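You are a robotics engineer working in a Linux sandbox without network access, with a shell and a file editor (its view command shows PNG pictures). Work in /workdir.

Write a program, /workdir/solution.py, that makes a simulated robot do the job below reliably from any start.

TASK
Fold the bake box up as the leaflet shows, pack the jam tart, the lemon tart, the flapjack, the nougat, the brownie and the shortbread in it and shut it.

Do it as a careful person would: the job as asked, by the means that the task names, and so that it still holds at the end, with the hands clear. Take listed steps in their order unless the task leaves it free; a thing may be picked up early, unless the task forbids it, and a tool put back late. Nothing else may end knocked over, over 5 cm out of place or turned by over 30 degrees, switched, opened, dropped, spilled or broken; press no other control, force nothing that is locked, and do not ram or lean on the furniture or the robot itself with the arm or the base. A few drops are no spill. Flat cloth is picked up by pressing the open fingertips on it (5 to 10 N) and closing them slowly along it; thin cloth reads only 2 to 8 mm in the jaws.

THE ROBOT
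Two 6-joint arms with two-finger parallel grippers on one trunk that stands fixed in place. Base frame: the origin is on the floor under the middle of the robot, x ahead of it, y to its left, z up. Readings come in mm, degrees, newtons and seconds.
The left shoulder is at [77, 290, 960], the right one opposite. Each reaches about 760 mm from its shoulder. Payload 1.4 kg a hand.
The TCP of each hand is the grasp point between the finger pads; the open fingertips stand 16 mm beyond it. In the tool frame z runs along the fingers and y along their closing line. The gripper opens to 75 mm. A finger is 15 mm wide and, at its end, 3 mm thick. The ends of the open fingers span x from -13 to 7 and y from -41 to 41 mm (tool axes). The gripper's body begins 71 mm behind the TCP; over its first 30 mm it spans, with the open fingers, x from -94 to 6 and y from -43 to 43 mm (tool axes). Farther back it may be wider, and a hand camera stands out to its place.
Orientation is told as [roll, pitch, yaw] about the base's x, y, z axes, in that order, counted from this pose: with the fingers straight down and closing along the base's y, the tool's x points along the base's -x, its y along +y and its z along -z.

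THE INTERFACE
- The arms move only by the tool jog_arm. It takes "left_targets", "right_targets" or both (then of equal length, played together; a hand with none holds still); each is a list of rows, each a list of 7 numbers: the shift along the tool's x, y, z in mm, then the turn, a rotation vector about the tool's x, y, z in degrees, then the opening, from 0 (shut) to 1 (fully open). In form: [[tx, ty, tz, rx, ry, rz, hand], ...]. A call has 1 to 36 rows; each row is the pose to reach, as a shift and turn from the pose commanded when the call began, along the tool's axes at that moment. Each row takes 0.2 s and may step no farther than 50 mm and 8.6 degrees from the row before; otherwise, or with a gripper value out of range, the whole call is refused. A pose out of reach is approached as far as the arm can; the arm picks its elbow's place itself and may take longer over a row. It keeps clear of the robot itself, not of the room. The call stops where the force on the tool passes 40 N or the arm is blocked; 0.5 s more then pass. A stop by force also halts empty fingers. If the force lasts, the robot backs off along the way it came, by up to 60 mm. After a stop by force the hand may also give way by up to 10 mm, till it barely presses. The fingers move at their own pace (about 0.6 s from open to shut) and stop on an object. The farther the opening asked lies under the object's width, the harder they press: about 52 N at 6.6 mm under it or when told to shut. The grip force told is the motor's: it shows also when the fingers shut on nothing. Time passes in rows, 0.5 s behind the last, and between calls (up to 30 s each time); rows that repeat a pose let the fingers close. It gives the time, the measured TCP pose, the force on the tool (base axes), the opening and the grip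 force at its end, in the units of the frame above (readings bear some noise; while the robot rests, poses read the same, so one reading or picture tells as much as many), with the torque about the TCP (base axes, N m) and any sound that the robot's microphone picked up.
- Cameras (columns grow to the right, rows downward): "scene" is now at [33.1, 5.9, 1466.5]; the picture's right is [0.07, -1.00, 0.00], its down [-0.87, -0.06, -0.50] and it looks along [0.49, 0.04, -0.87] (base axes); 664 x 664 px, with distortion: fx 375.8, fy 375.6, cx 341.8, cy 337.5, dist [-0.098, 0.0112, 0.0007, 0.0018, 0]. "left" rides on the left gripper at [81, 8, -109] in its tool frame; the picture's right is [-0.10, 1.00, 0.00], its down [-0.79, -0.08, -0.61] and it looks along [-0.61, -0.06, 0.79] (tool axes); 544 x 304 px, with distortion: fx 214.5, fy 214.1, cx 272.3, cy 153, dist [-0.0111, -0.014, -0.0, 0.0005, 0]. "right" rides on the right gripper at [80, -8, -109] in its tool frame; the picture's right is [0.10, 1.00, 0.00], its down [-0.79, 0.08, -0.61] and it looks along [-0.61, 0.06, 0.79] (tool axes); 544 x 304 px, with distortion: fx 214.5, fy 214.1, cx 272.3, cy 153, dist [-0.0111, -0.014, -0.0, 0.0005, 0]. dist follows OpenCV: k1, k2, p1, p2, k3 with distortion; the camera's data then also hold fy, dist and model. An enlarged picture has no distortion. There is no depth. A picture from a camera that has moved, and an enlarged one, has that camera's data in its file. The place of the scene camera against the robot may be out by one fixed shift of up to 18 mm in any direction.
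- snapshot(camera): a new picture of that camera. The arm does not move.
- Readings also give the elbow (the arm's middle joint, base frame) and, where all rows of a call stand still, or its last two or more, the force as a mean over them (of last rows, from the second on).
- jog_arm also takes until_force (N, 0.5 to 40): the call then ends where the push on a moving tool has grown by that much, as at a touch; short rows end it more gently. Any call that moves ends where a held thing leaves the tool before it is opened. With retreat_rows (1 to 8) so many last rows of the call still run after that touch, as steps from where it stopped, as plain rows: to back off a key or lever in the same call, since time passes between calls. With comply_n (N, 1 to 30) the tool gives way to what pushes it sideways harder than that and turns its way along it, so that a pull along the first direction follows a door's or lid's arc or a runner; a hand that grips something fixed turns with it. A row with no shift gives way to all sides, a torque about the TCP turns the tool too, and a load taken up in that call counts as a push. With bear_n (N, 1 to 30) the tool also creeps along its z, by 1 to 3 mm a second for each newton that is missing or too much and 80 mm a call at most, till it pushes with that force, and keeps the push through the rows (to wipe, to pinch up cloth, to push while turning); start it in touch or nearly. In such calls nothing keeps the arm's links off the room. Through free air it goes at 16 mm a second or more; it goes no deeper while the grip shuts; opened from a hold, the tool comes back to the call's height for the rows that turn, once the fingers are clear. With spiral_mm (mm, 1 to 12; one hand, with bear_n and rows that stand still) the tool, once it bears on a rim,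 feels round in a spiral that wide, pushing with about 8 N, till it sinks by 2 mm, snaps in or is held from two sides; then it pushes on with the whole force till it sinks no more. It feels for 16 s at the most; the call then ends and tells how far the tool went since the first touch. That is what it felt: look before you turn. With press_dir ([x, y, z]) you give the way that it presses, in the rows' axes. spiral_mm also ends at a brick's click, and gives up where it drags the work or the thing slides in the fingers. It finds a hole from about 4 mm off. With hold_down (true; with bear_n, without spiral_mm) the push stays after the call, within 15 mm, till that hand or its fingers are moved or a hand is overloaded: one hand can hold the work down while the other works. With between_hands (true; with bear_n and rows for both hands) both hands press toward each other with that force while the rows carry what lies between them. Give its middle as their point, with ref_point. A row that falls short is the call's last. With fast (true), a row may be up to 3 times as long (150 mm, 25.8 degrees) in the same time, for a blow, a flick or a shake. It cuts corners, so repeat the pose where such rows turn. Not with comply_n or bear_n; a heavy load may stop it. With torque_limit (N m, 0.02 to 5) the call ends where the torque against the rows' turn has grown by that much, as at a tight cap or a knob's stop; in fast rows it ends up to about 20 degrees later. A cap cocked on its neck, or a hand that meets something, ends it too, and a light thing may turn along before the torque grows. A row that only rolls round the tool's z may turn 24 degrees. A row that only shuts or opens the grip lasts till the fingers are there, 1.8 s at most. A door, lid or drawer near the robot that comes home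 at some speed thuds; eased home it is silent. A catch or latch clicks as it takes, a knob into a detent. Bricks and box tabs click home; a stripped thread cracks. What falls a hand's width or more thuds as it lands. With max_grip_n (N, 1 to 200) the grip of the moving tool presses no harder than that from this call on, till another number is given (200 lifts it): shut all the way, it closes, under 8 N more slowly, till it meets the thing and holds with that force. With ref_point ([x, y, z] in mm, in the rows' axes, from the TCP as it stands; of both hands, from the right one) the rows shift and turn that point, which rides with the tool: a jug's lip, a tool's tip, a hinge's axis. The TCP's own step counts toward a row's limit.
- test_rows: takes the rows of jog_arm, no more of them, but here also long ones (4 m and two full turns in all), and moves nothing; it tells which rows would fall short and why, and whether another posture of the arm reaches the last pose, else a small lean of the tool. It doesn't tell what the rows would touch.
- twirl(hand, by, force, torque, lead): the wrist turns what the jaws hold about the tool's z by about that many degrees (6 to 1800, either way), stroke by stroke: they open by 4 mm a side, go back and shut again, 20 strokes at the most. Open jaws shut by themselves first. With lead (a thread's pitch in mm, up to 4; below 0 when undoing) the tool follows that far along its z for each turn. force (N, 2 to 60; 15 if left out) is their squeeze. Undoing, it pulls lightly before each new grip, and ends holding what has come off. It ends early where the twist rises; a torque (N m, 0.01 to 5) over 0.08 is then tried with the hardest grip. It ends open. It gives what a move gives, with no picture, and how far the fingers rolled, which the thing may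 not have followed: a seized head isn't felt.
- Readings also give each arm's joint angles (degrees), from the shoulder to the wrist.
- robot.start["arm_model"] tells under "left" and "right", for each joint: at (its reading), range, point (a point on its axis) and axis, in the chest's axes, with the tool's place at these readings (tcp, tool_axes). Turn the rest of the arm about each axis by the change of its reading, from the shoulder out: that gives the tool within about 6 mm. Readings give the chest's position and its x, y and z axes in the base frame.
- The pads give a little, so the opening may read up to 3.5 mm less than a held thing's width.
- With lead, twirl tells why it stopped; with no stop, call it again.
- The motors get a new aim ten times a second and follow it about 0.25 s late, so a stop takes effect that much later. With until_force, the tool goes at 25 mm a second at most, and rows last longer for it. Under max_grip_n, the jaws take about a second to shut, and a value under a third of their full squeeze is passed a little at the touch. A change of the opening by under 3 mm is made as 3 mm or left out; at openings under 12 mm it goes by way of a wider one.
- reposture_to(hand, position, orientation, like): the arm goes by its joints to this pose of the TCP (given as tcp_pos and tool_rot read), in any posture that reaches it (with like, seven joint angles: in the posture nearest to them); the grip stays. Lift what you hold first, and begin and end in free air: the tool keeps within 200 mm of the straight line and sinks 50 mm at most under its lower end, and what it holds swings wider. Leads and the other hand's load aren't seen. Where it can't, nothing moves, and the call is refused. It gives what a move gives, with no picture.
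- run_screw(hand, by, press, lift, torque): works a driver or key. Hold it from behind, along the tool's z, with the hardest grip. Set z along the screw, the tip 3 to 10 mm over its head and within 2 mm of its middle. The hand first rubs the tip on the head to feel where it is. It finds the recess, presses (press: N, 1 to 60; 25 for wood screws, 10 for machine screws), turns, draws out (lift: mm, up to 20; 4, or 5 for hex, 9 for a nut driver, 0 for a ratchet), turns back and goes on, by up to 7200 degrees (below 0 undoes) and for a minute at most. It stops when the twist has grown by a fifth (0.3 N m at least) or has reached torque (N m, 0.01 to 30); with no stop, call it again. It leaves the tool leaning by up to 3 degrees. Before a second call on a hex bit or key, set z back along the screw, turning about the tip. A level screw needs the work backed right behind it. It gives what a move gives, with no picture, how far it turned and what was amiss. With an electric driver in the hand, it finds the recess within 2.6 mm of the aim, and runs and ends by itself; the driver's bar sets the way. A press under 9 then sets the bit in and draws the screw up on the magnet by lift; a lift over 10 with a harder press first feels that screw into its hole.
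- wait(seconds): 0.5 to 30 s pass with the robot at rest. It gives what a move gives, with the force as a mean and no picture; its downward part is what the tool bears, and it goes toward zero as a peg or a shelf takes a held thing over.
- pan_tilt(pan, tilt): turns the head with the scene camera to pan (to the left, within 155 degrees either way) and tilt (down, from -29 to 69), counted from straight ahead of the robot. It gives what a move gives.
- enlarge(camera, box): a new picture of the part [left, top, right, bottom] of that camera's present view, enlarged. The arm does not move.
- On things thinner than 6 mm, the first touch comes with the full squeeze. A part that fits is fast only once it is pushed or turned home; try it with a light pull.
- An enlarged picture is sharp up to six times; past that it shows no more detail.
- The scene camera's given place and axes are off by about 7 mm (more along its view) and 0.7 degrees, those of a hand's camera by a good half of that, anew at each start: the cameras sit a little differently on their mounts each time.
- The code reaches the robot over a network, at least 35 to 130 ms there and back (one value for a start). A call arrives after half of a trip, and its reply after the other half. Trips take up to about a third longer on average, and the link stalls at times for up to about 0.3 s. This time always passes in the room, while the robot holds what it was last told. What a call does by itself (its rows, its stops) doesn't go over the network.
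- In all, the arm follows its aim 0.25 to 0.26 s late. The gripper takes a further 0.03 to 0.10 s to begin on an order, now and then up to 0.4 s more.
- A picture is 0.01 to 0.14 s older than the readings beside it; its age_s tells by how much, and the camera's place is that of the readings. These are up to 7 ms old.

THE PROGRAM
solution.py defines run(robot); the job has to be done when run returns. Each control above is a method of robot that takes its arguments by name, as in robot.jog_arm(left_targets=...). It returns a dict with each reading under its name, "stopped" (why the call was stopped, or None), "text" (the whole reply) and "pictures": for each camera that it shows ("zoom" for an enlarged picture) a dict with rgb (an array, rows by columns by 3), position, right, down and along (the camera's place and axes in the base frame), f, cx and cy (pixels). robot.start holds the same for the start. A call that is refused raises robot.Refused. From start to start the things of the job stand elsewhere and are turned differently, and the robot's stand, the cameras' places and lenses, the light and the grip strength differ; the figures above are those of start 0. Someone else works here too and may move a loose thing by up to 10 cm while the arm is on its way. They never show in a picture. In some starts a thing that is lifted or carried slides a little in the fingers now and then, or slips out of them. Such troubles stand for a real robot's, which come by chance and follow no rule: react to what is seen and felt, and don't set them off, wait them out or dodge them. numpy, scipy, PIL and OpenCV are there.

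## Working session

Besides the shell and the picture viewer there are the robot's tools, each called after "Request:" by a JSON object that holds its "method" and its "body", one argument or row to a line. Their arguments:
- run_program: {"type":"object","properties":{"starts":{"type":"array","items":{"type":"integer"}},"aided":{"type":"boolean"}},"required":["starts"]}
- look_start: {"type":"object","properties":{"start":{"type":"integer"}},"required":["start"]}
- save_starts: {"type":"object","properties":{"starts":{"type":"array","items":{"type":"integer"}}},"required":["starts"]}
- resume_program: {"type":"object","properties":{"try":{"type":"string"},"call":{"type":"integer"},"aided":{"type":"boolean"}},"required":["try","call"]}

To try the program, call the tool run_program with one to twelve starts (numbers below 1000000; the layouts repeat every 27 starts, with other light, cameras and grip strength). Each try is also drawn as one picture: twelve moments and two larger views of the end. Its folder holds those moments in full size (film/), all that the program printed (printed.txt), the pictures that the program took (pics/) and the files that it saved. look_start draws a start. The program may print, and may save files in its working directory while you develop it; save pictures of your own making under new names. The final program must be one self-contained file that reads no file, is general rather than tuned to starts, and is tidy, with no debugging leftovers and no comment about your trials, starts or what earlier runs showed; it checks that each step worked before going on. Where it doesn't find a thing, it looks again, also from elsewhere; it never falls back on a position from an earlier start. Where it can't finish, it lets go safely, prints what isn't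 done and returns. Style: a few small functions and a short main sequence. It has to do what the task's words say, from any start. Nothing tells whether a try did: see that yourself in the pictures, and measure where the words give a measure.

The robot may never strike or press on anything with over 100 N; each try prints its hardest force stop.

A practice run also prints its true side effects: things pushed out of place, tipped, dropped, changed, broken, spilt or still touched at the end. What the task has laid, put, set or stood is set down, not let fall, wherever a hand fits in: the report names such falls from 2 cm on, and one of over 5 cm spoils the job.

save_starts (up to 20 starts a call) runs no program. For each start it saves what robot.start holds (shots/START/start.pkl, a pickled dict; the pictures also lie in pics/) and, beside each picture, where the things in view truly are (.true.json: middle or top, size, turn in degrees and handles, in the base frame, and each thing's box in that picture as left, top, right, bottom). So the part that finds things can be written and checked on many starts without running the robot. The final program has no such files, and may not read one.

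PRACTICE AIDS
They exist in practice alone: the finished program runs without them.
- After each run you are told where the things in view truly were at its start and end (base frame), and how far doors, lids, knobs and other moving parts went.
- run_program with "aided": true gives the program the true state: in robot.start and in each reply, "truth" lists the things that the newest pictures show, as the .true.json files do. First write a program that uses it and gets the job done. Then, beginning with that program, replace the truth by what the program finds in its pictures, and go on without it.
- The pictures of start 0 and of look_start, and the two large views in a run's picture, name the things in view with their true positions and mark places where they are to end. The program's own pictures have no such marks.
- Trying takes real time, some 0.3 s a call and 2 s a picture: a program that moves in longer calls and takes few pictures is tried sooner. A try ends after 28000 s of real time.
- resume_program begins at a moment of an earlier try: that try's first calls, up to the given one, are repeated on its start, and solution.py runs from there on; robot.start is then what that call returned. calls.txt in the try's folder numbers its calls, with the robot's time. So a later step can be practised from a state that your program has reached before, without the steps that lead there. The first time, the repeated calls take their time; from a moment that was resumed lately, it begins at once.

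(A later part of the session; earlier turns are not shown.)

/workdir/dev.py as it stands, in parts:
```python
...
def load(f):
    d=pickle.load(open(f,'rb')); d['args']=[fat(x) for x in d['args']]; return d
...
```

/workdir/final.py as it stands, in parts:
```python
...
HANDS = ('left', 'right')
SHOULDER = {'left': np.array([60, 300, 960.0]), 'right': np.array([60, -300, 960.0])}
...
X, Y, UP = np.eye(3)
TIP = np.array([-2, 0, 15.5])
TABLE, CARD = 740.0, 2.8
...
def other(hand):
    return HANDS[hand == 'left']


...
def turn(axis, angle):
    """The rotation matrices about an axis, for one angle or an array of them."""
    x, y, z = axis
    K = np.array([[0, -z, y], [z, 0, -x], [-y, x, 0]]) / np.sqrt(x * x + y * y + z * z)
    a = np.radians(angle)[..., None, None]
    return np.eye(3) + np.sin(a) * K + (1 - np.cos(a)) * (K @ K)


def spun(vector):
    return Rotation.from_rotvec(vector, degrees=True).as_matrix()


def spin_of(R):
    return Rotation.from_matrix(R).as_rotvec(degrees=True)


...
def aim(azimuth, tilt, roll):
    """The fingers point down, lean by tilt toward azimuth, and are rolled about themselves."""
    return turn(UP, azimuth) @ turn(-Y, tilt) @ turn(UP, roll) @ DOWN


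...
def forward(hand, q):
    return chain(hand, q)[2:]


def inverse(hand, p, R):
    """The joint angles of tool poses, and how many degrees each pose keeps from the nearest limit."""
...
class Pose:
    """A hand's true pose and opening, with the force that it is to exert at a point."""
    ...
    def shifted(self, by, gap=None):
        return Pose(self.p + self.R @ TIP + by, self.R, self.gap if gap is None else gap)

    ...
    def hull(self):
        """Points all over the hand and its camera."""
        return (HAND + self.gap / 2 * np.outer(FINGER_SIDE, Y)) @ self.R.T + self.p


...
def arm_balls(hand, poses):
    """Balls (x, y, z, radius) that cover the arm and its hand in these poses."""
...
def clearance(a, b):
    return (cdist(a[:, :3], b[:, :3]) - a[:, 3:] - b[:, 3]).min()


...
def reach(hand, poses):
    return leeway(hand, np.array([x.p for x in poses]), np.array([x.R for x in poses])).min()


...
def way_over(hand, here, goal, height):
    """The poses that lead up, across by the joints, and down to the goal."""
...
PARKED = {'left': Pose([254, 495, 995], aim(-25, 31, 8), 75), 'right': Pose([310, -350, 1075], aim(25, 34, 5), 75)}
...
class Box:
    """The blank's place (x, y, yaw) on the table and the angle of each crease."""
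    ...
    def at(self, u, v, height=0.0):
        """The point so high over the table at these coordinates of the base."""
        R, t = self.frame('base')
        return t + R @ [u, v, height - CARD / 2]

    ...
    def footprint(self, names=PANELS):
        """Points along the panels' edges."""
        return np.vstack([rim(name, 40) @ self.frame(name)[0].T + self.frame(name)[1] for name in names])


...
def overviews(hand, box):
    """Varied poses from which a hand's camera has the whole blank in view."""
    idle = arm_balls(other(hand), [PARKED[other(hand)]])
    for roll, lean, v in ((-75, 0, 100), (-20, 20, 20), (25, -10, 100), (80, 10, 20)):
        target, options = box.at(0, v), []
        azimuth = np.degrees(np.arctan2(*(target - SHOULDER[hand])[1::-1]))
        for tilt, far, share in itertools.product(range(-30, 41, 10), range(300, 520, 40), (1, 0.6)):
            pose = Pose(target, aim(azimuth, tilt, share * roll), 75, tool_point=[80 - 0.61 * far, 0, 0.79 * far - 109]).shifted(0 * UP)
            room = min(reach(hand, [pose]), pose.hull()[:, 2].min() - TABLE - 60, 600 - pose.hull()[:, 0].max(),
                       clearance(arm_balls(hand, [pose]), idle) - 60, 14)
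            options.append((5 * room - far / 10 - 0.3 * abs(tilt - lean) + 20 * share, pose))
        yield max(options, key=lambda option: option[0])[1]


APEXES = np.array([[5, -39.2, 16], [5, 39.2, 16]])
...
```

View /workdir/my/v.jpg

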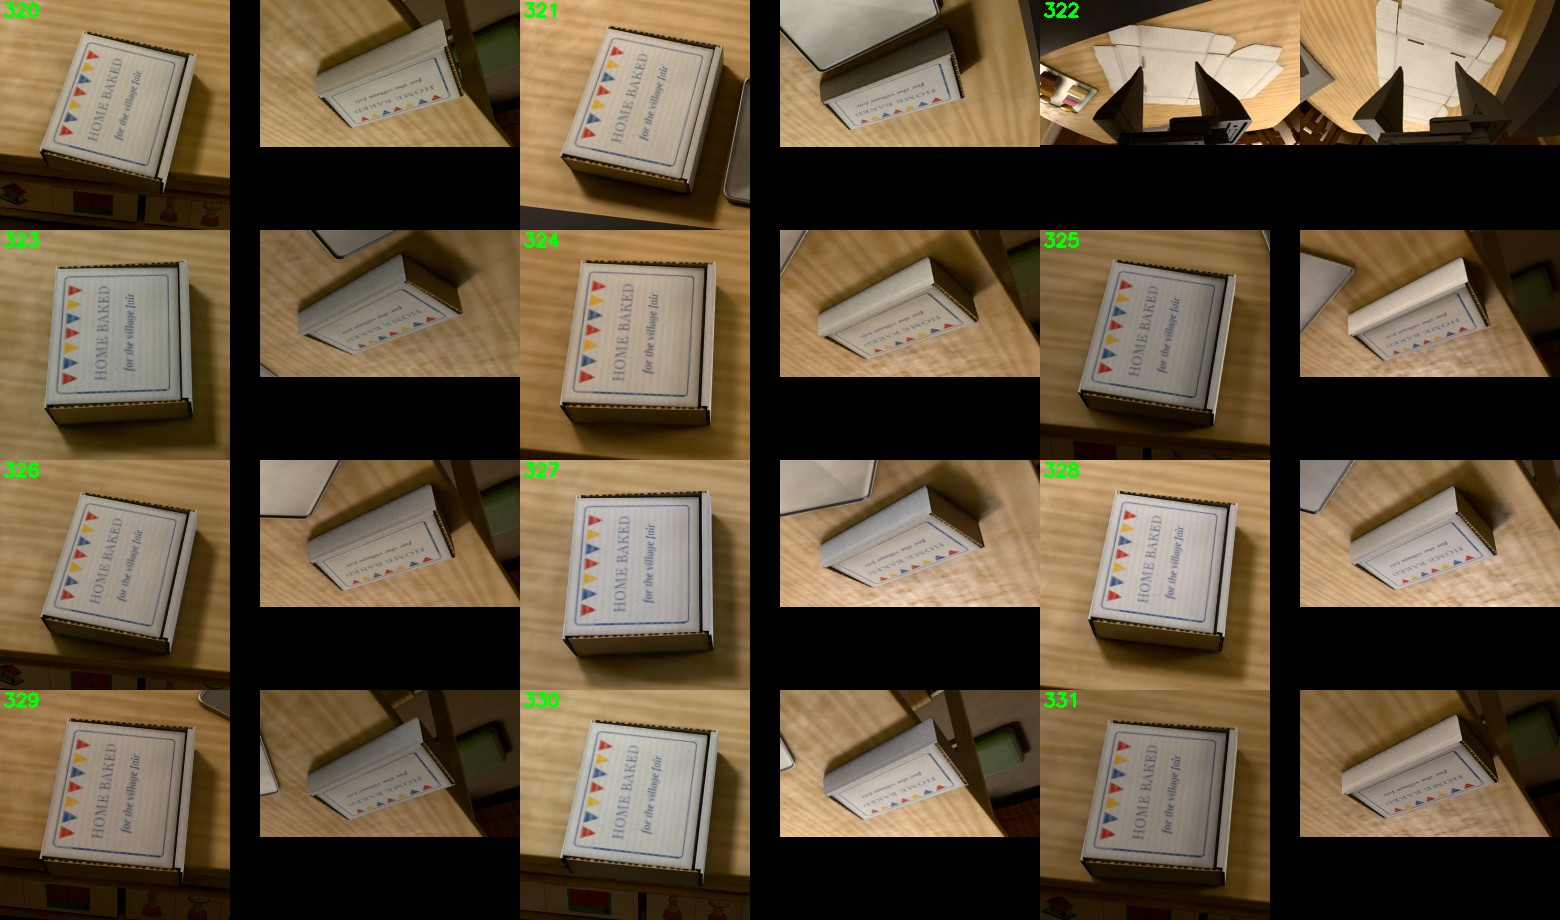

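```bash
cd /workdir; ls shots | head -100 | tr '\n' ' '; ls shots/25 shots/25/pics; python3 -c "
import json;d=json.load(open('/workdir/shots/25/pics/000_scene.true.json'));print(str(d)[:700])"
```

```text
0 1 10 11 12 13 14 15 16 17 18 19 2 20 21 22 23 24 25 253 26 27 28 29 3 4 5 6 7 8 9 shots/25:
pics
start.pkl

shots/25/pics:
000_left.json
000_left.png
000_left.true.json
000_right.json
000_right.png
000_right.true.json
000_scene.json
000_scene.png
000_scene.true.json
{'time_s': 0.0, 'things': [{'name': 'bake box', 'centre': [348.0, 329.0, 741.0], 'size': [183.0, 153.0, 3.0], 'yaw': -21.0, 'tilt': 0, 'foot_top_z': [740.0, 743.0], 'box': [219, 278, 322, 371]}, {'name': 'jam tart', 'centre': [321.0, -128.0, 752.0], 'size': [42.0, 41.0, 17.0], 'yaw': 33.0, 'tilt': 0, 'foot_top_z': [744.0, 761.0], 'box': [461, 381, 473, 397]}, {'name': 'bake box inside', 'top': [348.0, 331.0, 743.0], 'size': [156.0, 116.0], 'yaw': -21.0}, {'name': 'lemon tart', 'centre': [388.0, -93.0, 752.0], 'size': [42.0, 41.0, 17.0], 'yaw': 21.0, 'tilt': 0, 'foot_top_z': [744.0, 761.0], 'box': [451, 349, 472, 368]}, {'name': 'flapjack', 'centre': [286.0, -61.0, 753.0], 'size': [42.0, 36.0
```

```bash
cd /workdir; nproc; cat > my/tov.py <<'E'
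import sys,json; sys.path.insert(0,'/workdir')
import os; os.environ['OMP_NUM_THREADS']='1'; os.environ['OPENBLAS_NUM_THREADS']='1'
from final import *
from multiprocessing import Pool
np.set_printoptions(precision=0,suppress=True,linewidth=200)
def ov(hand, box, shares):
    idle = arm_balls(other(hand), [PARKED[other(hand)]])
    for roll, lean, v in ((-75, 0, 100), (-20, 20, 20), (25, -10, 100), (80, 10, 20)):
        target, options = box.at(0, v), []
        azimuth = np.degrees(np.arctan2(*(target - SHOULDER[hand])[1::-1]))
        for tilt, far, share in itertools.product(range(-30, 41, 10), range(300, 520, 40), shares):
            pose = Pose(target, aim(azimuth, tilt, share * roll), 75, tool_point=[80 - 0.61 * far, 0, 0.79 * far - 109]).shifted(0 * UP)
            room = min(reach(hand, [pose]), pose.hull()[:, 2].min() - TABLE - 60, 600 - pose.hull()[:, 0].max(),
                       clearance(arm_balls(hand, [pose]), idle) - 60, 14)
            options.append((5 * room - far / 10 - 0.3 * abs(tilt - lean) + 20 * share, pose, room, share, far))
        yield max(options, key=lambda option: option[0])[1:]
def one(s):
    t=[t for t in json.load(open(f'/workdir/shots/{s}/pics/000_scene.true.json'))['things'] if t['name']=='bake box']
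    if not t: return f'{s} ?'
    t=t[0]; out=f'{s} {t["centre"][:2]} {t["yaw"]}'
    for shares in ((1,.6),(1,.6,.2)):
        rng=np.random.default_rng(s); rooms=[];ways=[];used=[];fars=[]
        for k in range(3):
            box=Box(np.r_[t['centre'][:2],t['yaw']]+(k>0)*rng.normal(size=3)*[12,12,1])
            for hand in HANDS:
                here=PARKED[hand]; idle=arm_balls(other(hand),[PARKED[other(hand)]])
                for pose,room,share,far in list(ov(hand,box,shares))+[(PARKED[hand],14,1,0)]:
                    ways.append(min(clearance(arm_balls(hand,[p]),idle) for p in way_over(hand,here,pose,130))); rooms.append(room); used.append(share); here=pose; fars.append(far)
        out+=' | room %.0f way %.0f n0.2 %d far %d'%(min(rooms),min(ways),used.count(.2),max(fars))
    return out
with Pool(8) as p: print('\n'.join(p.map(one,range(27))))
E
time python3 my/tov.py
```

```text
2
0 [484.0, 207.0] -30.0 | room 14 way 112 n0.2 0 far 420 | room 14 way 112 n0.2 0 far 420
1 [486.0, 248.0] -9.0 | room 5 way 65 n0.2 0 far 420 | room 14 way 144 n0.2 3 far 460
2 [393.0, 192.0] 7.0 | room 6 way 63 n0.2 0 far 340 | room 14 way 72 n0.2 1 far 340
3 [417.0, 239.0] -98.0 | room 14 way 87 n0.2 0 far 340 | room 14 way 87 n0.2 0 far 340
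4 [462.0, 114.0] -40.0 | room 14 way 119 n0.2 0 far 340 | room 14 way 119 n0.2 0 far 340
5 [499.0, 242.0] -39.0 | room 14 way 73 n0.2 0 far 460 | room 14 way 73 n0.2 0 far 460
6 [559.0, 244.0] 32.0 | room 12 way 70 n0.2 0 far 420 | room 14 way 72 n0.2 1 far 420
7 [506.0, 220.0] 11.0 | room 14 way 74 n0.2 0 far 420 | room 14 way 74 n0.2 0 far 420
8 [478.0, 137.0] -43.0 | room 14 way 118 n0.2 0 far 340 | room 14 way 118 n0.2 0 far 340
9 [374.0, 188.0] -71.0 | room 14 way 73 n0.2 0 far 340 | room 14 way 73 n0.2 0 far 340
10 [517.0, 205.0] -11.0 | room 14 way 109 n0.2 0 far 420 | room 14 way 109 n0.2 0 far 420
11 [394.0, 178.0] -37.0 | room 14 way 107 n0.2 0 far 340 | room 14 way 107 n0.2 0 far 340
12 [469.0, 206.0] 51.0 | room 14 way 79 n0.2 0 far 340 | room 14 way 79 n0.2 0 far 340
13 [485.0, 149.0] -37.0 | room 14 way 94 n0.2 0 far 380 | room 14 way 94 n0.2 0 far 380
14 [415.0, 113.0] -61.0 | room 14 way 127 n0.2 0 far 340 | room 14 way 127 n0.2 0 far 340
15 [397.0, 143.0] -72.0 | room 14 way 122 n0.2 0 far 340 | room 14 way 122 n0.2 0 far 340
16 [517.0, 256.0] -24.0 | room 1 way 66 n0.2 0 far 460 | room 14 way 76 n0.2 2 far 460
17 [397.0, 229.0] -106.0 | room 14 way 97 n0.2 0 far 340 | room 14 way 97 n0.2 0 far 340
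18 [405.0, 189.0] -89.0 | room 14 way 89 n0.2 0 far 340 | room 14 way 89 n0.2 0 far 340
19 [422.0, 251.0] -122.0 | room 14 way 99 n0.2 0 far 340 | room 14 way 99 n0.2 0 far 340
20 [447.0, 318.0] -27.0 | room -18 way 50 n0.2 0 far 420 | room 13 way 128 n0.2 3 far 420
21 [297.0, 150.0] -28.0 | room 14 way 75 n0.2 0 far 340 | room 14 way 75 n0.2 0 far 340
22 [335.0, 365.0] -68.0 | room -28 way 32 n0.2 0 far 420 | room 13 way 71 n0.2 3 far 500
23 [453.0, 111.0] 4.0 | room 14 way 90 n0.2 0 far 340 | room 14 way 90 n0.2 0 far 340
24 [287.0, 206.0] -101.0 | room 14 way 77 n0.2 0 far 300 | room 14 way 77 n0.2 0 far 300
25 [348.0, 329.0] -21.0 | room -36 way 4 n0.2 0 far 420 | room 7 way 66 n0.2 3 far 500
26 [345.0, 235.0] -15.0 | room -6 way 47 n0.2 0 far 500 | room 14 way 103 n0.2 3 far 380
real	1m0.959s
user	1m59.824s
sys	0m0.117s
```

```bash
cd /workdir; cat > my/tov2.py <<'E'
import sys,json; sys.path.insert(0,'/workdir')
import os; os.environ['OMP_NUM_THREADS']='1'; os.environ['OPENBLAS_NUM_THREADS']='1'
from final import *
from multiprocessing import Pool
np.set_printoptions(precision=1,suppress=True,linewidth=200)
def ov(hand, box, shares, offs):
    idle = arm_balls(other(hand), [PARKED[other(hand)]])
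    for roll, lean, v in ((-75, 0, 100), (-20, 20, 20), (25, -10, 100), (80, 10, 20)):
        target, options = box.at(0, v), []
        azimuth = np.degrees(np.arctan2(*(target - SHOULDER[hand])[1::-1]))
        for tilt, far, share, off in itertools.product(range(-30, 41, 10), range(300, 520, 40), shares, offs):
            pose = Pose(target+off*X, aim(azimuth, tilt, share * roll), 75, tool_point=[80 - 0.61 * far, 0, 0.79 * far - 109]).shifted(0 * UP)
            room = min(reach(hand, [pose]), pose.hull()[:, 2].min() - TABLE - 60, 600 - pose.hull()[:, 0].max(),
                       clearance(arm_balls(hand, [pose]), idle) - 60, 14)
            options.append((5 * room - far / 10 - 0.3 * abs(tilt - lean) + 20 * share-off*.4, pose, room, share, far, off))
        yield max(options, key=lambda option: option[0])[1:]
CAM=np.array([80,-8,-109.]); AX=np.array([[.1,.995,0],[-.79,.08,-.61],[-.61,.06,.79]]); u,_,vt=np.linalg.svd(AX); AX=u@vt
def cond(box,poses):
    spread = np.r_[15, 15, 1, np.tile([1.2, 1.5, 1.5, 2.5, 2, 2.5, 6, 6, 6, 0.4, 0.4, 0.4], 2)]
    def cam(hand,q,e):
        p,R=forward(hand,q+e[0]); return p+R@(CAM+e[1][:3]), AX@spun(e[1][3:]).T@R.T
    c=box.at(0,0)
    def f(x):
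        E=dict(zip(HANDS,x[3:].reshape(2,2,6))); Z=turn(UP,x[2]); T=[x/spread]
        for hand,pose in poses:
            q=inverse(hand,pose.p,pose.R)[0]; e0,a0=cam(hand,q,np.zeros((2,6))); e1,a1=cam(hand,q,E[hand])
            e0=c+Z@(e0-c)+[*x[:2],0]; a0=a0@Z.T
            T+=[(e0-e1+100*(a0[2]-a1[2]))/2,spin_of(a0.T@a1)/.5]
            d=(APEXES-CAM-E[hand][1][:3])@(AX@spun(E[hand][1][3:]).T).T; T+=[(214*d[:,:2]/d[:,2:]).ravel()/1.4]
        return np.concatenate(T)
    def g(x):
        E=dict(zip(HANDS,x[3:].reshape(2,2,6))); Z=turn(UP,x[2]); out=[]
        for pt in ([380,100,760],[450,-150,760]):
            for roll in (-90,0,90):
                pose=Pose(pt,aim(40,15,roll),70); q=inverse('right',pose.p,pose.R)[0]; p,R=forward('right',q+E['right'][0])
                out.append(p+R@TIP-(c+Z@(pose.point-c)+[*x[:2],0]))
        return np.concatenate(out)
    J=np.array([(f(d*1e-3)-f(0*d))*1e3 for d in np.eye(27)]).T; G=np.array([(g(d*1e-3)-g(0*d))*1e3 for d in np.eye(27)]).T
    return np.sqrt(np.diag(G@np.linalg.inv(J.T@J)@G.T).reshape(-1,3).sum(1))
def seen(box,pose):
    d=(box.footprint()-pose.p-pose.R@CAM)@(AX@pose.R.T).T; uv=214*d[:,:2]/d[:,2:]
    return np.mean((np.abs(uv)<[272,152]).all(1))
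def one(s):
    t=[t for t in json.load(open(f'/workdir/shots/{s}/pics/000_scene.true.json'))['things'] if t['name']=='bake box'][0]
    out=f'{s} {t["centre"][:2]} {t["yaw"]}'; box=Box(np.r_[t['centre'][:2],t['yaw']])
    for shares,offs in (((1,.6),(0,)),((1,.6,.2),(0,)),((1,.6),(0,70))):
        rooms=[];ways=[];used=[];poses=[]
        for hand in HANDS:
            here=PARKED[hand]; idle=arm_balls(other(hand),[PARKED[other(hand)]])
            for pose,room,*rest in list(ov(hand,box,shares,offs)):
                ways.append(min(clearance(arm_balls(hand,[p]),idle) for p in way_over(hand,here,pose,130))); rooms.append(room); used.append(rest); here=pose; poses.append((hand,pose))
        out+='\n   room %.0f way %.0f %s seen %.2f sd %s'%(min(rooms),min(ways),used[4:6],seen(box,poses[4][1]),cond(box,poses))
    return out
with Pool(2) as p: print('\n'.join(p.map(one,[0,1,2,6,16,20,22,25,26])))
E
time python3 my/tov2.py
```

```text
0 [484.0, 207.0] -30.0
   room 14 way 112 [[0.6, 380, 0], [1, 340, 0]] seen 1.00 sd [2.3 2.1 2.3 3.9 3.4 3.4]
   room 14 way 112 [[0.6, 380, 0], [1, 340, 0]] seen 1.00 sd [2.3 2.1 2.3 3.9 3.4 3.4]
   room 14 way 112 [[0.6, 380, 0], [1, 340, 0]] seen 1.00 sd [2.3 2.1 2.3 3.9 3.4 3.4]
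1 [486.0, 248.0] -9.0
   room 10 way 68 [[0.6, 420, 0], [1, 340, 0]] seen 1.00 sd [2.5 2.1 2.3 4.4 3.8 3.9]
   room 14 way 164 [[0.2, 420, 0], [1, 340, 0]] seen 1.00 sd [2.5 2.2 2.3 4.5 3.9 4. ]
   room 10 way 68 [[0.6, 420, 0], [1, 340, 0]] seen 1.00 sd [2.5 2.1 2.3 4.4 3.8 3.9]
2 [393.0, 192.0] 7.0
   room 14 way 78 [[0.6, 340, 0], [1, 300, 0]] seen 0.98 sd [2.5 2.2 2.2 4.5 4.  3.8]
   room 14 way 78 [[0.6, 340, 0], [1, 300, 0]] seen 0.98 sd [2.5 2.2 2.2 4.5 4.  3.8]
   room 14 way 78 [[0.6, 340, 0], [1, 300, 0]] seen 0.98 sd [2.5 2.2 2.2 4.5 4.  3.8]
6 [559.0, 244.0] 32.0
   room 14 way 78 [[0.6, 420, 0], [1, 420, 0]] seen 1.00 sd [2.3 2.1 2.2 4.  3.5 3.5]
   room 14 way 78 [[0.6, 420, 0], [1, 420, 0]] seen 1.00 sd [2.3 2.1 2.2 4.  3.5 3.5]
   room 14 way 78 [[0.6, 420, 0], [1, 420, 0]] seen 1.00 sd [2.3 2.1 2.2 4.  3.5 3.5]
16 [517.0, 256.0] -24.0
   room 11 way 71 [[0.6, 460, 0], [1, 380, 0]] seen 1.00 sd [2.5 2.1 2.4 4.1 3.6 3.7]
   room 14 way 196 [[0.2, 420, 0], [1, 380, 0]] seen 1.00 sd [2.5 2.2 2.5 4.3 3.8 3.9]
   room 11 way 71 [[0.6, 460, 0], [1, 380, 0]] seen 1.00 sd [2.5 2.1 2.4 4.1 3.6 3.7]
20 [447.0, 318.0] -27.0
   room -18 way 54 [[0.6, 380, 0], [1, 420, 0]] seen 1.00 sd [2.6 2.2 2.3 4.3 3.8 3.9]
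   room 14 way 128 [[0.2, 420, 0], [1, 420, 0]] seen 0.99 sd [2.6 2.2 2.3 4.5 4.  4. ]
   room 4 way 64 [[0.6, 500, 70], [1, 420, 0]] seen 1.00 sd [2.6 2.2 2.4 4.3 3.8 3.9]
22 [335.0, 365.0] -68.0
   room -19 way 41 [[0.6, 340, 0], [0.6, 380, 0]] seen 0.77 sd [2.6 2.4 2.3 4.3 3.9 3.7]
   room 14 way 83 [[0.2, 460, 0], [0.6, 380, 0]] seen 1.00 sd [2.6 2.4 2.3 4.6 4.1 3.9]
   room 4 way 67 [[0.6, 420, 70], [0.6, 380, 0]] seen 0.75 sd [2.6 2.4 2.3 4.4 3.9 3.8]
25 [348.0, 329.0] -21.0
   room -34 way 4 [[0.6, 420, 0], [1, 340, 0]] seen 1.00 sd [2.9 2.5 2.4 4.8 4.3 4.3]
   room 14 way 72 [[0.2, 500, 0], [1, 340, 0]] seen 1.00 sd [2.8 2.5 2.3 4.7 4.2 4.1]
   room -11 way 47 [[0.6, 420, 70], [1, 340, 0]] seen 0.91 sd [2.9 2.5 2.5 4.8 4.4 4.3]
26 [345.0, 235.0] -15.0
   room 4 way 64 [[0.6, 500, 0], [1, 340, 0]] seen 1.00 sd [2.7 2.5 2.3 4.6 4.1 4. ]
   room 14 way 103 [[0.2, 340, 0], [1, 340, 0]] seen 0.84 sd [2.7 2.4 2.3 4.8 4.3 4.2]
   room 14 way 88 [[0.6, 420, 70], [1, 340, 0]] seen 0.93 sd [2.7 2.4 2.2 4.8 4.3 4.1]
real	0m16.669s
user	0m28.410s
sys	0m0.118s
```

```bash
cd /workdir; sed -i 's/range(300, 520, 40), (1, 0.6)):/range(300, 520, 40), (1, 0.6, 0.2)):/' src/c_view.py; ./mk.sh; python3 mkfinal.py; diff final.py solution.py; for s in 320 321 323 324 325 326 327 328 329 330 331; do echo $s $(grep reposture runs/095_start$s/calls.txt | awk '{print $1"@"$2}'); done; ls runs/095_start321/film; cat src/e_fold.py
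```

```text
833c833
<         for tilt, far, share in itertools.product(range(-30, 41, 10), range(300, 520, 40), (1, 0.6, 0.2)):
---
>         for tilt, far, share in itertools.product(range(-30, 41, 10), range(300, 520, 40), (1, 0.6)):
320 2@5.6 4@9.3
321 2@5.2 4@9.8 12@24.6 35@69.1 725@1643.8 727@1648.8
323 2@5.4 4@9.7
324 2@5.7 4@10.1
325 2@5.1 4@8.5
326 2@5.4 4@9.3 252@595.1 254@596.6 256@598.2 266@618.2 268@619.8 270@621.4 272@623.5 276@636.0 626@1435.8 627@1436.6
327 2@5.4 4@9.9 673@1548.5 685@1560.0
328 2@5.8 4@9.6
329 2@5.0 4@8.4 271@668.9 273@670.5 275@672.0 277@673.7 281@685.7
330 2@5.1 4@8.5
331 2@5.5 4@9.0 92@213.3 94@216.1 97@220.9 99@223.7 101@226.4 103@229.2 107@243.0 115@256.1 117@258.9 119@262.0 122@270.8
00_0s.png
01_47s.png
02_99s.png
03_163s.png
04_271s.png
05_434s.png
06_673s.png
07_837s.png
08_1037s.png
09_1282s.png
10_1584s.png
11_1863s.png


PRESS = 25
FLAPS = {'left side': 47.2, 'right side': 47.2, 'wall top': 50.6, 'left lid wing': 38, 'right lid wing': 38, 'lid flap': 38}


def flap_work(box, name):
    def keys(box, *style):
        jaws = Jaws(box, name, *style)
        return [jaws(20, CARD, -3, 75, (0, PRESS)), jaws(60 if name in SIDES else 30, CARD, 38, 25)]
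    return Work(box, keys, jaw_styles((-30, 0, 30) if name in SIDES else (-16, 0, 16)), family(name))


def nip_stroke(arms, hand, jaws, depth, length, rest, top):
    """One fingertip pins the card down while the other nips the flap's edge, and the hand tilts to lift it."""
    span, height = polar(X, Y, rest)[:2] * length
    arms.move(hand, [jaws(depth, CARD, -2.5, span + depth, (0, PRESS), squeeze=13, share=0.3)] * 5, max_grip_n=12)
    if arms.gap(hand) < span + depth - 11:
        return
    inside = arms.gap(hand) - span

    def chord(tilt):
        run, rise = polar(X, Y, tilt)[:2] * inside
        return run + np.sqrt(max(length ** 2 - (rise + height) ** 2, 400))
    steps = [(-2.5, 0.2), (-2.5, 0.1), (-2, 0), (-1, 0), (0, 0), (1, 0), (2.5, 0)] if rest < 8 else [(-1, 0.1), (1, 0)]
    steps += [(tilt, 0) for tilt in np.r_[np.arange(4, top, 3.5), [top] * 12]]
    arms.move(hand, [jaws(depth, CARD, tilt, chord(tilt), (0, PRESS), squeeze=8, share=share) for tilt, share in steps])
    note('  stroke %.1f/%.1f chord %.1f' % (inside, depth, chord(top)), hand)
    arms.move(hand, [jaws(depth, CARD, top / 2, min(75, chord(top) + 10), (0, 14)), jaws(depth, CARD, 0, 75, (0, 7))], 12)


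def overfold(arms, hand, jaws, depth, length):
    """Shuts the jaws on a raised flap, folds it far past upright and presses it down, as the card springs back by almost half."""
    arms.move(hand, [jaws(depth, CARD, 0, gap, (0, 20)) for gap in np.r_[np.arange(72, depth + 4, -4), [depth + 4] * 2]], max_grip_n=10)
    if arms.gap(hand) > depth + 9:
        arms.move(hand, [jaws(depth, CARD, 0, 75, (0, 7))], 12)
        return False
    way = [jaws(depth, CARD, tilt, (depth * np.sin(np.radians(angle)) + 2) / np.cos(np.radians(angle - 90 - tilt)), (0, 22), share=0.3)
           for angle, tilt in [(88 + tilt, tilt) for tilt in range(4, 37, 4)] + [(angle, 36) for angle in range(128, 149, 4)]]
    radius = 0.62 * depth
    press = [jaws(*(radius * polar(-X, Y, angle) + 3 * Y)[:2], tilt, way[-1].gap, (0, load), finger=1)
             for angle, tilt, load in ((144, 28, 17), (149, 15, 34), (141, 33, 5))]
    firm = bool(radius > 0.6 * length)
    arms.move(hand, way, max_grip_n=20)
    note('  tilted', hand)
    arms.move(hand, press[:2] if firm else way[-1:], max_grip_n=20)
    arms.wait(5 if firm else 1)
    note('  over %.1f %s' % (way[-1].gap, arms.reply[hand + '_force']), hand)
    arms.move(hand, press[2:] * firm + [jaws(depth, CARD, 30, depth + 8, (0, 6)), jaws(depth, CARD, 15, 72, (0, 4)), jaws(depth, 8, 0, 75)], 14)
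    return True


def land(job, hand, jaws, depth, gap=75):
    """Sets the inner fingertip down on the card, with the outer one beyond the flap's edge."""
    job.hover(hand, jaws(depth, 40, -2.5, gap))
    job.arms.move(hand, [jaws(depth, height, -2.5, gap) for height in (40, 22, 9, 4, -1, -1)]
                  + [jaws(depth, CARD, -2.5, gap, (0, 22), share=0.3)] * 2, 12)


def fold_flap(job, name, wanted):
    """Folds a flap with one hand until it rests at the wanted angle."""
    length, locked, presses = FLAPS[name], 36 if wanted > 60 else 90, 0
    for _ in range(12):
        if job.box.bend(name) >= wanted - 2 * max(0, presses - 2):
            return
        hand, style = job.stage(flap_work(job.box, name), name)
        rest, jaws = job.box.bend(name), Jaws(job.box, name, *style)
        depth = min(68 - length * np.cos(np.radians(rest)), 30 if rest < locked or name == 'wall top' else 1.27 * length)
        land(job, hand, jaws, depth)
        if rest < locked:
            nip_stroke(job.arms, hand, jaws, depth, length, rest, 26 if rest < 8 else 36)
            job.suppose(name, rest + 15)
        elif overfold(job.arms, hand, jaws, depth, length):
            job.suppose(name, 80)
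            presses += 1
        else:
            locked = min(rest + 4, 55)
        job.survey()
        job.failed += [style] * bool(job.box.bend(name) < rest + 3)
    raise Trouble(f'the {name} does not stay up')


def ear_pose(box, name, angle, face, spin, toward, tilt):
    """The rear one of two fingers astride an ear touches it at this angle. The fingers' straight edge, which turns along
    by the share spin, and their lean are told as angles of the ear."""
    def heading(a):
        return np.degrees(np.arctan2(*polar(out, inward, a)[1::-1]))
    crease, out, inward = box.crease(name)
    along = np.cross(out, inward)
    crease = crease + along * (TABLE + 14 - crease[2]) / along[2]
    edge = face + spin * np.clip(angle, 0, 70)
    R = aim(heading(toward), tilt, heading(edge) + 180 - heading(toward))
    rear = np.sign(R[:, 1] @ polar(out, inward, edge + (90 if face > 45 else -90)))
    finger = (HAND[FINGER_SIDE == rear] - TIP) @ R.T
    ray, push = polar(out, inward, angle), polar(out, inward, angle + 90)
    push = unit(push * [1, 1, 0])
    low, high = (np.max(finger[finger[:, 2] < height] @ push) for height in (8, 40))
    tip = crease + 42 * ray - (high + CARD / 2) * push
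    pose = Pose([*tip[:2], TABLE + 13 + 34 * max(0, rear * R[2, 1])], R, 34, push * np.clip(angle / 100, 0, 1.3), TIP + 17 * rear * Y)
    pose.overhang, pose.clear = high - low, pose.shifted(-19 * push)
    return pose


def ear_work(box, name):
    """Pushed high up, an ear tips its side over and jams on the floor, so the fingertip has to lead."""
    def keys(box, *style):
        return [ear_pose(box, name, min(box.angles[name], 0), *style).clear, ear_pose(box, name, 70, *style), ear_pose(box, name, 148, *style)]
    turns = [(180, 0), (180, 0.6), (150, 0), (120, 0), (90, 0.5), (0, 1), (20, 1)]
    walls, leans = box.balls(), [(0, 0)] + list(itertools.product(range(0, 360, 30), (12, 24, 36)))
    styles = {style: 0.2 * ear_pose(box, name, 148, *style).overhang + 2 * style[1] + 0.02 * abs(style[2] - 180) + 0.15 * style[3]
              for style in (a + b for a in turns for b in leans)
              if max(ear_pose(box, name, angle, *style).overhang for angle in (5, 30, 55)) < 2
              and room_round(keys(box, *style)[0].shifted(25 * UP), walls) > 7}
    pins = {(u, v): abs(v) / 90 for v in (0, 100, -115, 160, 215) for u in (-40, 40)}
    return Work(box, keys, styles, [name], pin_work(box, pins))


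def fold_ear(job, name):
    """Sweeps an ear round until it rests square to its side."""
    wanted = 83 if 'back' in name else 76
    for again, peak in enumerate((152, 160, 166, 166)):
        if job.box.angles[name] > wanted - again:
            return
        hand, style = job.stage(ear_work(job.box, name), name)
        way = [ear_pose(job.box, name, angle, *style) for angle in np.linspace(job.box.angles[name], peak, 14)]
        job.hover(hand, way[0].clear)
        job.arms.move(hand, [way[0].clear, way[0].clear] + way[:-1], 14)
        job.arms.follow(hand, way[-2:] + [copy.copy(way[-1])], 2)
        job.arms.wait(6)
        note('  swept')
        back = [ear_pose(job.box, name, angle, *style).shifted(0 * UP) for angle in np.linspace(peak, 65, 7)]
        job.arms.move(hand, back + [back[-1].shifted(55 * UP)], 14)
        job.suppose(name, 70)
        job.survey()
        job.failed += [style] * bool(job.box.angles[name] < 69 or again)
    job.expect(name, 74)


def scoop_pose(jaws, gap):
    """The outer fingertip slides in under the raised inner wall, so that the jaws shut right at the front wall's end."""
    return jaws(-47.2 - 0.78 * gap, 0, -0.2 * gap, gap, (0, 7), finger=1)


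def carry_pose(jaws, wall, gap, force=0):
    """The upright jaws hold the wall top, and the front wall stands at this angle."""
    tip = CARD * Y + 47.2 * polar(-X, Y, wall)
    return jaws(*tip[:2], 0, gap, force * polar(-Y, X, wall)[:2], finger=0)


def carry_work(box):
    """The pin is near the crease, or the base would come up with the wall."""
    def keys(box, *style):
        jaws = Jaws(box, 'front wall', *style)
        return [scoop_pose(jaws, 70)] + [carry_pose(jaws, wall, 8) for wall in (0, 85)]
    pins = pin_work(box, {(u, v): (v + 25) / 10 for v in (-25, -5, 15) for u in (0, -35, 35)})
    return Work(box, keys, jaw_styles((-50, -20, 0, 20, 50), range(-30, 31, 10)), family('front wall') + EARS[::2], pins)


def raise_front(job):
    """Pinches the wall top upright, which breaks its crease, and carries the front wall up by it."""
    arms = job.arms
    hand, style = job.stage(carry_work(job.box), 'front wall', 'wall top')
    jaws = Jaws(job.box, 'front wall', *style)
    way = [scoop_pose(jaws, gap) for gap in [70, *range(70, 9, -4), 0, 0, 0, 0]]
    job.hover(hand, way[0])
    arms.move(hand, [way[0].shifted(height * UP) for height in (30, 4)] + way, 12, max_grip_n=60)
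    arms.wait(3)
    note('  pinched', hand)
    if not 1 < arms.gap(hand) < 6:
        raise Trouble('the wall top is not in the fingers')
    arms.follow(hand, [carry_pose(jaws, wall, 0, min(4, wall / 4)) for wall in [*np.linspace(8, 88, 10), 88]], 4)
    arms.wait(3)
    note('  carried', hand)
    back = [carry_pose(jaws, wall, gap, force) for wall, gap, force in ((80, 0, 3), (68, 0, 1.5), (55, 0, 0), (50, 44, 0), (50, 44, 0))]
    arms.move(hand, back + [back[-1].shifted(60 * UP + 15 * jaws.out)], 12)
    job.suppose('front wall', 40)
    job.suppose('wall top', 32)
    job.survey()
    job.expect('front wall', 28)


def roll_pose(jaws, wall, fold, force=(0, 0), play=7):
    """The inner fingertip is on the inner wall, which is folded so far from the front wall. The outer one has this play."""
    links = (47.2, wall), (6.7, wall + min(fold, 95)), (26, wall + fold), (CARD / 2, wall + fold - 90)
    tip = CARD / 2 * Y + sum(length * polar(-X, Y, angle) for length, angle in links)
    chord = tip - 26 * polar(-X, Y, wall) + (CARD / 2 + play) * X
    return jaws(*tip[:2], -min(np.degrees(np.arctan2(chord[1], chord[0])), 50), np.linalg.norm(chord), force)


def roll_way(box, jaws):
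    """The front wall is stood up first. Only then is the inner wall rolled down, or it would push the ears away."""
    rest, fold = box.angles['front wall'], min(box.bend('wall top'), 120)
    way = [roll_pose(jaws, rest - 10, fold - 12)]
    for wall, bend, force in np.linspace((rest, fold, 0), (88, max(fold, 50), 4), 6):
        way.append(roll_pose(jaws, wall, bend, force * polar(-Y, X, wall + 30)[:2]))
    for bend in np.linspace(bend, 142, 10)[1:]:
        way.append(roll_pose(jaws, 90, bend, (np.interp(bend, [100, 142], [3.5, -2]), np.interp(bend, [50, 80, 110], [2, 5, 12]))))
    return way


def roll_work(box):
    def keys(box, *style):
        jaws = Jaws(box, 'front wall', *style)
        return [*roll_way(box, jaws)[::5], jaws(8, 20, 3, 10)]
    pins = {(u, v): abs(v - 100) / 40 for v in (100, 45, 160) for u in (0, -40, 40)}
    return Work(box, keys, jaw_styles((-16, 0, 16)), family('front wall') + EARS[::2], pin_work(box, pins))


def roll_front(job):
    """Rolls the inner wall down over the ears, squeezes its tabs along the floor and drags them down into their slots."""
    arms = job.arms
    hand, style = job.stage(roll_work(job.box), 'front wall', 'wall top')
    jaws = Jaws(job.box, 'front wall', *style)
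    way = roll_way(job.box, jaws)
    job.hover(hand, way[0].shifted(10 * UP + 15 * jaws.out))
    arms.follow(hand, way, 8, tries=3)
    note('  rolled', hand)
    way = [roll_pose(jaws, 90, fold, (1, force), play) for fold, force, play in np.linspace((142, 13, 3), (160, 5, -1), 8)]
    for _ in range(3):
        way += [jaws(-CARD / 2, 26, tilt, 9.5, (1, 2), finger=1, squeeze=8) for tilt in (4, 0, -4, -8, -11, -11, -11, -8, -5, -2, 0, 0)]
        arms.move(hand, way, max_grip_n=60)
        note('  squeezed %.1f' % (arms.pose(hand).point[2] - TABLE), hand)
        way, height, down = [], arms.pose(hand).point[2] - TABLE, 7.3 < arms.gap(hand) < 11
        drag = [jaws(-CARD / 2, height - 4, tilt, 9.5, (1, 14), finger=1, squeeze=8) for tilt in (0, 3, 6, 9)]
        drag = drag[:1] + [pose for pose in drag if reach(hand, [pose]) > -3]
        arms.move(hand, drag + drag[-1:] * 3, max_grip_n=16)
        note('  dragged %.1f' % (arms.pose(hand).point[2] - TABLE), hand)
        if arms.clicks >= 2:
            break
    loose = jaws(3.2, 24, 0, 30 if down else 72, finger=0)
    arms.move(hand, [loose] * 4 + [loose.shifted(55 * UP)], 12)
    note('  loose', hand)
    if not down:
        raise Trouble('the inner wall does not go down')
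    job.box = job.box.but(dict.fromkeys(family('front wall'), 90))


def press_tabs(job):
    """Presses on the wall top with both fingertips, harder and harder, until the tabs click into their slots."""
    def keys(box, yaw, tilt, inward=5.5, force=0):
        return [Pose(box.at(0, inward - 76.5, 50), aim(box.place[2] + yaw, tilt, 0), 40, -force * UP)]
    arms, styles = job.arms, {(yaw, tilt): 0.6 * abs(tilt) for yaw in (90, 270) for tilt in range(-15, 16, 5)}
    job.survey()
    hand, style = job.stage(Work(job.box, keys, styles, PANELS), 'front wall', 'wall top')
    job.hover(hand, *keys(job.box, *style))
    for inward in (5.5, 9.5, 1.5):
        top, = keys(job.box, *style, inward)
        arms.follow(hand, [top.shifted(14 * UP), top.shifted(7 * UP)], 2)
        for force in (2, 9, 16, 23, 29):
            arms.move(hand, keys(job.box, *style, inward, force) * 3, 10)
            note('  press %s %s' % (force, np.round((arms.pose(hand).point - top.point) @ job.box.frame('base')[0], 1)))
            if arms.clicks >= 2 or arms.pose(hand).point[2] < TABLE + 40:
                break
        arms.move(hand, [top, top.shifted(20 * UP)], 10)
        if arms.clicks >= 2:
            return
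    raise Trouble('the tabs do not click home')


def lock_front(job):
    """Locks the front wall round the ears, and with them the sides."""
    for part in (roll_front, press_tabs):
        if job.arms.clicks < 2:
            part(job)
    job.locked, job.creases_at_work = family('front wall') + SIDES + EARS[::2], ()
    job.box = job.box.but(dict.fromkeys(job.locked, 90))
    job.survey()


def square_side(job, name):
    """Pinches a side wall upright: where it leans out, its ear stands too high for the inner wall to pass."""
    hand, style = job.stage(grip_work(job.box, [name]), name)
    jaws = Jaws(job.box, *style, 0)
    way = [jaws(-5, 72, 0, 38, finger=0), jaws(-2, 22, 0, 38, finger=0)] + [jaws(1.5, 22, 4, 0, finger=0)] * 12
    job.hover(hand, way[1])
    job.arms.move(hand, way, 14, max_grip_n=12)
    note('  squared', hand)
    if not 1.2 < job.arms.gap(hand) < 6:
        raise Trouble(f'the {name} is not in the fingers')
    job.arms.move(hand, [jaws(1, 22, 2, 10, finger=0), way[1], way[1], way[0]], 14)
    job.survey()
```

```bash
cd /workdir; cat src/g_shut.py; cat my/seq.py
```

```text
def lift_pose(box, angles, sign, lean, along, gap=26, pull=0):
    """The jaws astride the lid flap, pulling along the lid, with the back wall, the lid and the flap at these angles."""
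    box = box.but(dict(zip(('back wall', 'lid', 'lid flap'), angles)))
    R, t = box.frame('lid flap')
    return Pose(t + R @ [along, 281, 0], R @ turn(UP, lean) @ np.column_stack([sign * X, sign * UP, -Y]), gap, pull * box.frame('lid')[0][:, 1])


def lift_approach(box, style):
    """The jaws come down the lid flap as it rests, and narrow once its edge is between them."""
    start = lift_pose(box, (box.angles['back wall'], box.angles['lid'], max(box.angles['lid flap'], 58)), *style)
    return [start.shifted(-away * start.R[:, 2], gap) for away, gap in ((45, 46), (14, 42), (0, 26))]


def lift_work(box):
    def keys(box, *style):
        return [*lift_approach(box, style)[::2], lift_pose(box, (30, 0, 66), *style), lift_pose(box, (60, 0, 66), *style)]
    return Work(box, keys, jaw_styles((-35, 0, 35)), family('lid'), pin_work(box, {(u, v): (5 - v) / 25 for v in (5, -20) for u in (0, -35, 35)}))


def raise_back(job):
    """Takes the lid by its flap and lifts it taut, so that the back wall stays partly up."""
    if job.box.angles['back wall'] >= 16:
        return
    if job.box.angles['back wall'] + job.box.angles['lid'] < 5:
        fold_flap(job, 'lid flap', 40)
    hand, style = job.stage(lift_work(job.box), 'lid flap')
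    way, rest = lift_approach(job.box, style), (job.box.angles['back wall'], job.box.angles['lid'])
    job.hover(hand, way[0])
    job.arms.move(hand, way[:1] + way + [way[-1].shifted(0 * UP, 1)] * 5, 12, max_grip_n=15)
    note('  pinched', hand)
    if not 1.5 < job.arms.gap(hand) < 6:
        raise Trouble('the lid flap is not in the fingers')
    job.creases_at_work = 'back wall', 'lid'
    job.arms.follow(hand, [lift_pose(job.box, (*angles, 66), *style, 1, 4) for angles in np.linspace(rest, (60, 0), 7)], 3)
    job.arms.wait(4)
    note('  lifted', hand)
    way = [lift_pose(job.box, (wall, 0, 60), *style, gap) for wall, gap in [(42, 1), (24, 1)] + [(24, 30)] * 3]
    job.arms.move(hand, way + [way[-1].shifted(-45 * way[-1].R[:, 2])], 14)
    job.suppose('back wall', 24)
    job.survey()
    job.expect('back wall', 16)


def lid_pose(jaws, lid, gap=72, force=0):
    """The inner finger holds the lid at this angle, and the outer one is behind the back wall."""
    along = np.interp(lid, [0, 55, 66, 90], [122, 60, 53, 48])
    tip = 50 * Y + along * polar(Y, X, lid)
    return jaws(*tip[:2], -30, gap, ((130 / along + force) * polar(X, Y, min(lid + 15, 80)))[:2])


def swing_way(box, jaws):
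    """The inner finger pushes the lid's end until the back wall stands. Then it wipes down the lid, so that the box does not tip."""
    way, lid = [], min(box.angles['lid'], 40)
    rest = min(box.angles['back wall'], 85 - lid)
    for wall, back, below in [(rest, 45, 28), *np.linspace((rest, 10, 28), (85 - lid, 5, 22), 10)]:
        tip = 47.2 * polar(-X, Y, wall) + 143.3 * polar(-X, Y, wall + lid) - [back, below, 0]
        way.append(jaws(tip[0], max(tip[1], 12), -30, np.clip(2 * tip[1] - 20, 6, 72)))
    return way + [lid_pose(jaws, lid) for lid in np.linspace(5, 55, 11)]


def shut_work(box):
    def rear_keys(box, *style):
        jaws = Jaws(box, 'back wall', *style)
        return swing_way(box, jaws)[::5] + [lid_pose(jaws, 90)]

    def front_keys(box, *style):
        jaws = Jaws(box, 'front wall', *style)
        return [jaws(-68, 0, -30, 72, (0, 12), finger=1), jaws(14, 56, -10, 72), jaws(25, 95, -22, 72)]
    return Work(box, rear_keys, jaw_styles((-20, 0, 20)), PANELS, Work(box, front_keys, jaw_styles((-20, 0, 20)), PANELS))


def shut(job):
    """One hand swings the lid over and holds it; the other props the box, then bends the lid flap in and presses the lid home."""
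    arms = job.arms
    raise_back(job)
    rear, style, front_style = job.plan(shut_work(job.box), 'back wall', 'lid')
    front = other(rear)
    ahead = Jaws(job.box, 'front wall', *front_style)
    job.hover(front, ahead(-80, 16, -30, 72, finger=1))
    behind = Jaws(job.box, 'back wall', *style)
    arms.follow(front, [ahead(-80, 16, -30, 72, finger=1), ahead(-68, 10, -30, 72, finger=1)], 2)
    arms.move(front, [ahead(-68, 0, -30, 72, (0, force), finger=1) for force in (0, 12)], 10)
    arms.travel(rear, swing_way(job.box, behind)[0], job.box.height() + 70)
    arms.move(rear, swing_way(job.box, behind), 10)
    zoom(job, 'swung')
    arms.move(front, [ahead(-68, 0, -30, 72, finger=1), ahead(-30, 50, -26, 72), ahead(-36, 57, -10, 72)], 10)
    lag = arms.follow(rear, [lid_pose(behind, lid, gap) for lid, gap in ((58, 72), (62, 72), (65, 64), (65, 58))], 4)
    zoom(job, 'held')
    tuck = [ahead(inward, 57, -10, 72, (force, 0)) for inward, force in ((-20, 0), (-10, 1), (0, 2), (9, 3), (14, 3), (14, 3))]
    arms.follow(front, tuck, 4)
    zoom(job, 'tucked')
    lag = arms.follow(rear, [lid_pose(behind, lid, 58, 2) for lid in (69, 73)], 12, lag)
    note('  half')
    arms.move(front, [tuck[3]], 4)
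    arms.follow(rear, [lid_pose(behind, lid, 58, 2) for lid in (77, 81, 83, 83)], 12, lag)
    zoom(job, 'lowered')
    arms.move(front, [ahead(-15, 60, -14, 72), ahead(-15, 100, -22, 72), ahead(22, 100, -22, 72)], 12)
    zoom(job, 'out')
    arms.move(front, [ahead(22, 50, -22, 72, (0, force)) for force in (3, 3, 8, 8, 16, 16, 16)], 8)
    arms.wait(20)
    arms.move(rear, [lid_pose(behind, 90, 72).shifted(height * UP) for height in (10, 50)], 10)
    arms.move(front, [ahead(22, 50, -22, 72), ahead(22, 100, -22, 72)], 8)
    job.box = job.box.but({name: 90 for name in family('back wall') + EARS})
    job.survey()
    zoom(job, 'end')
    job.expect('lid', 175 - job.box.angles['back wall'])
import sys,glob
for d in sys.argv[1:]:
    L=[l.split() for l in open(d+'/calls.txt')]
    snaps=[i for i,l in enumerate(L) if l[3]=='snapshot' and i>100]
    print(d)
    for i in snaps:
        s=[];n=0
        for j in range(i+1,min(i+45,len(L))):
            s.append('%s%.1f'%({'jog_arm':'','enlarge':'E','wait':'W','reposture_to':'R','snapshot':'S'}[L[j][3]],float(L[j][1])-float(L[j-1][1])))
            n+=L[j][3]=='enlarge'
            if n==2: break
        print('  ',L[i][0],' '.join(s))
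```

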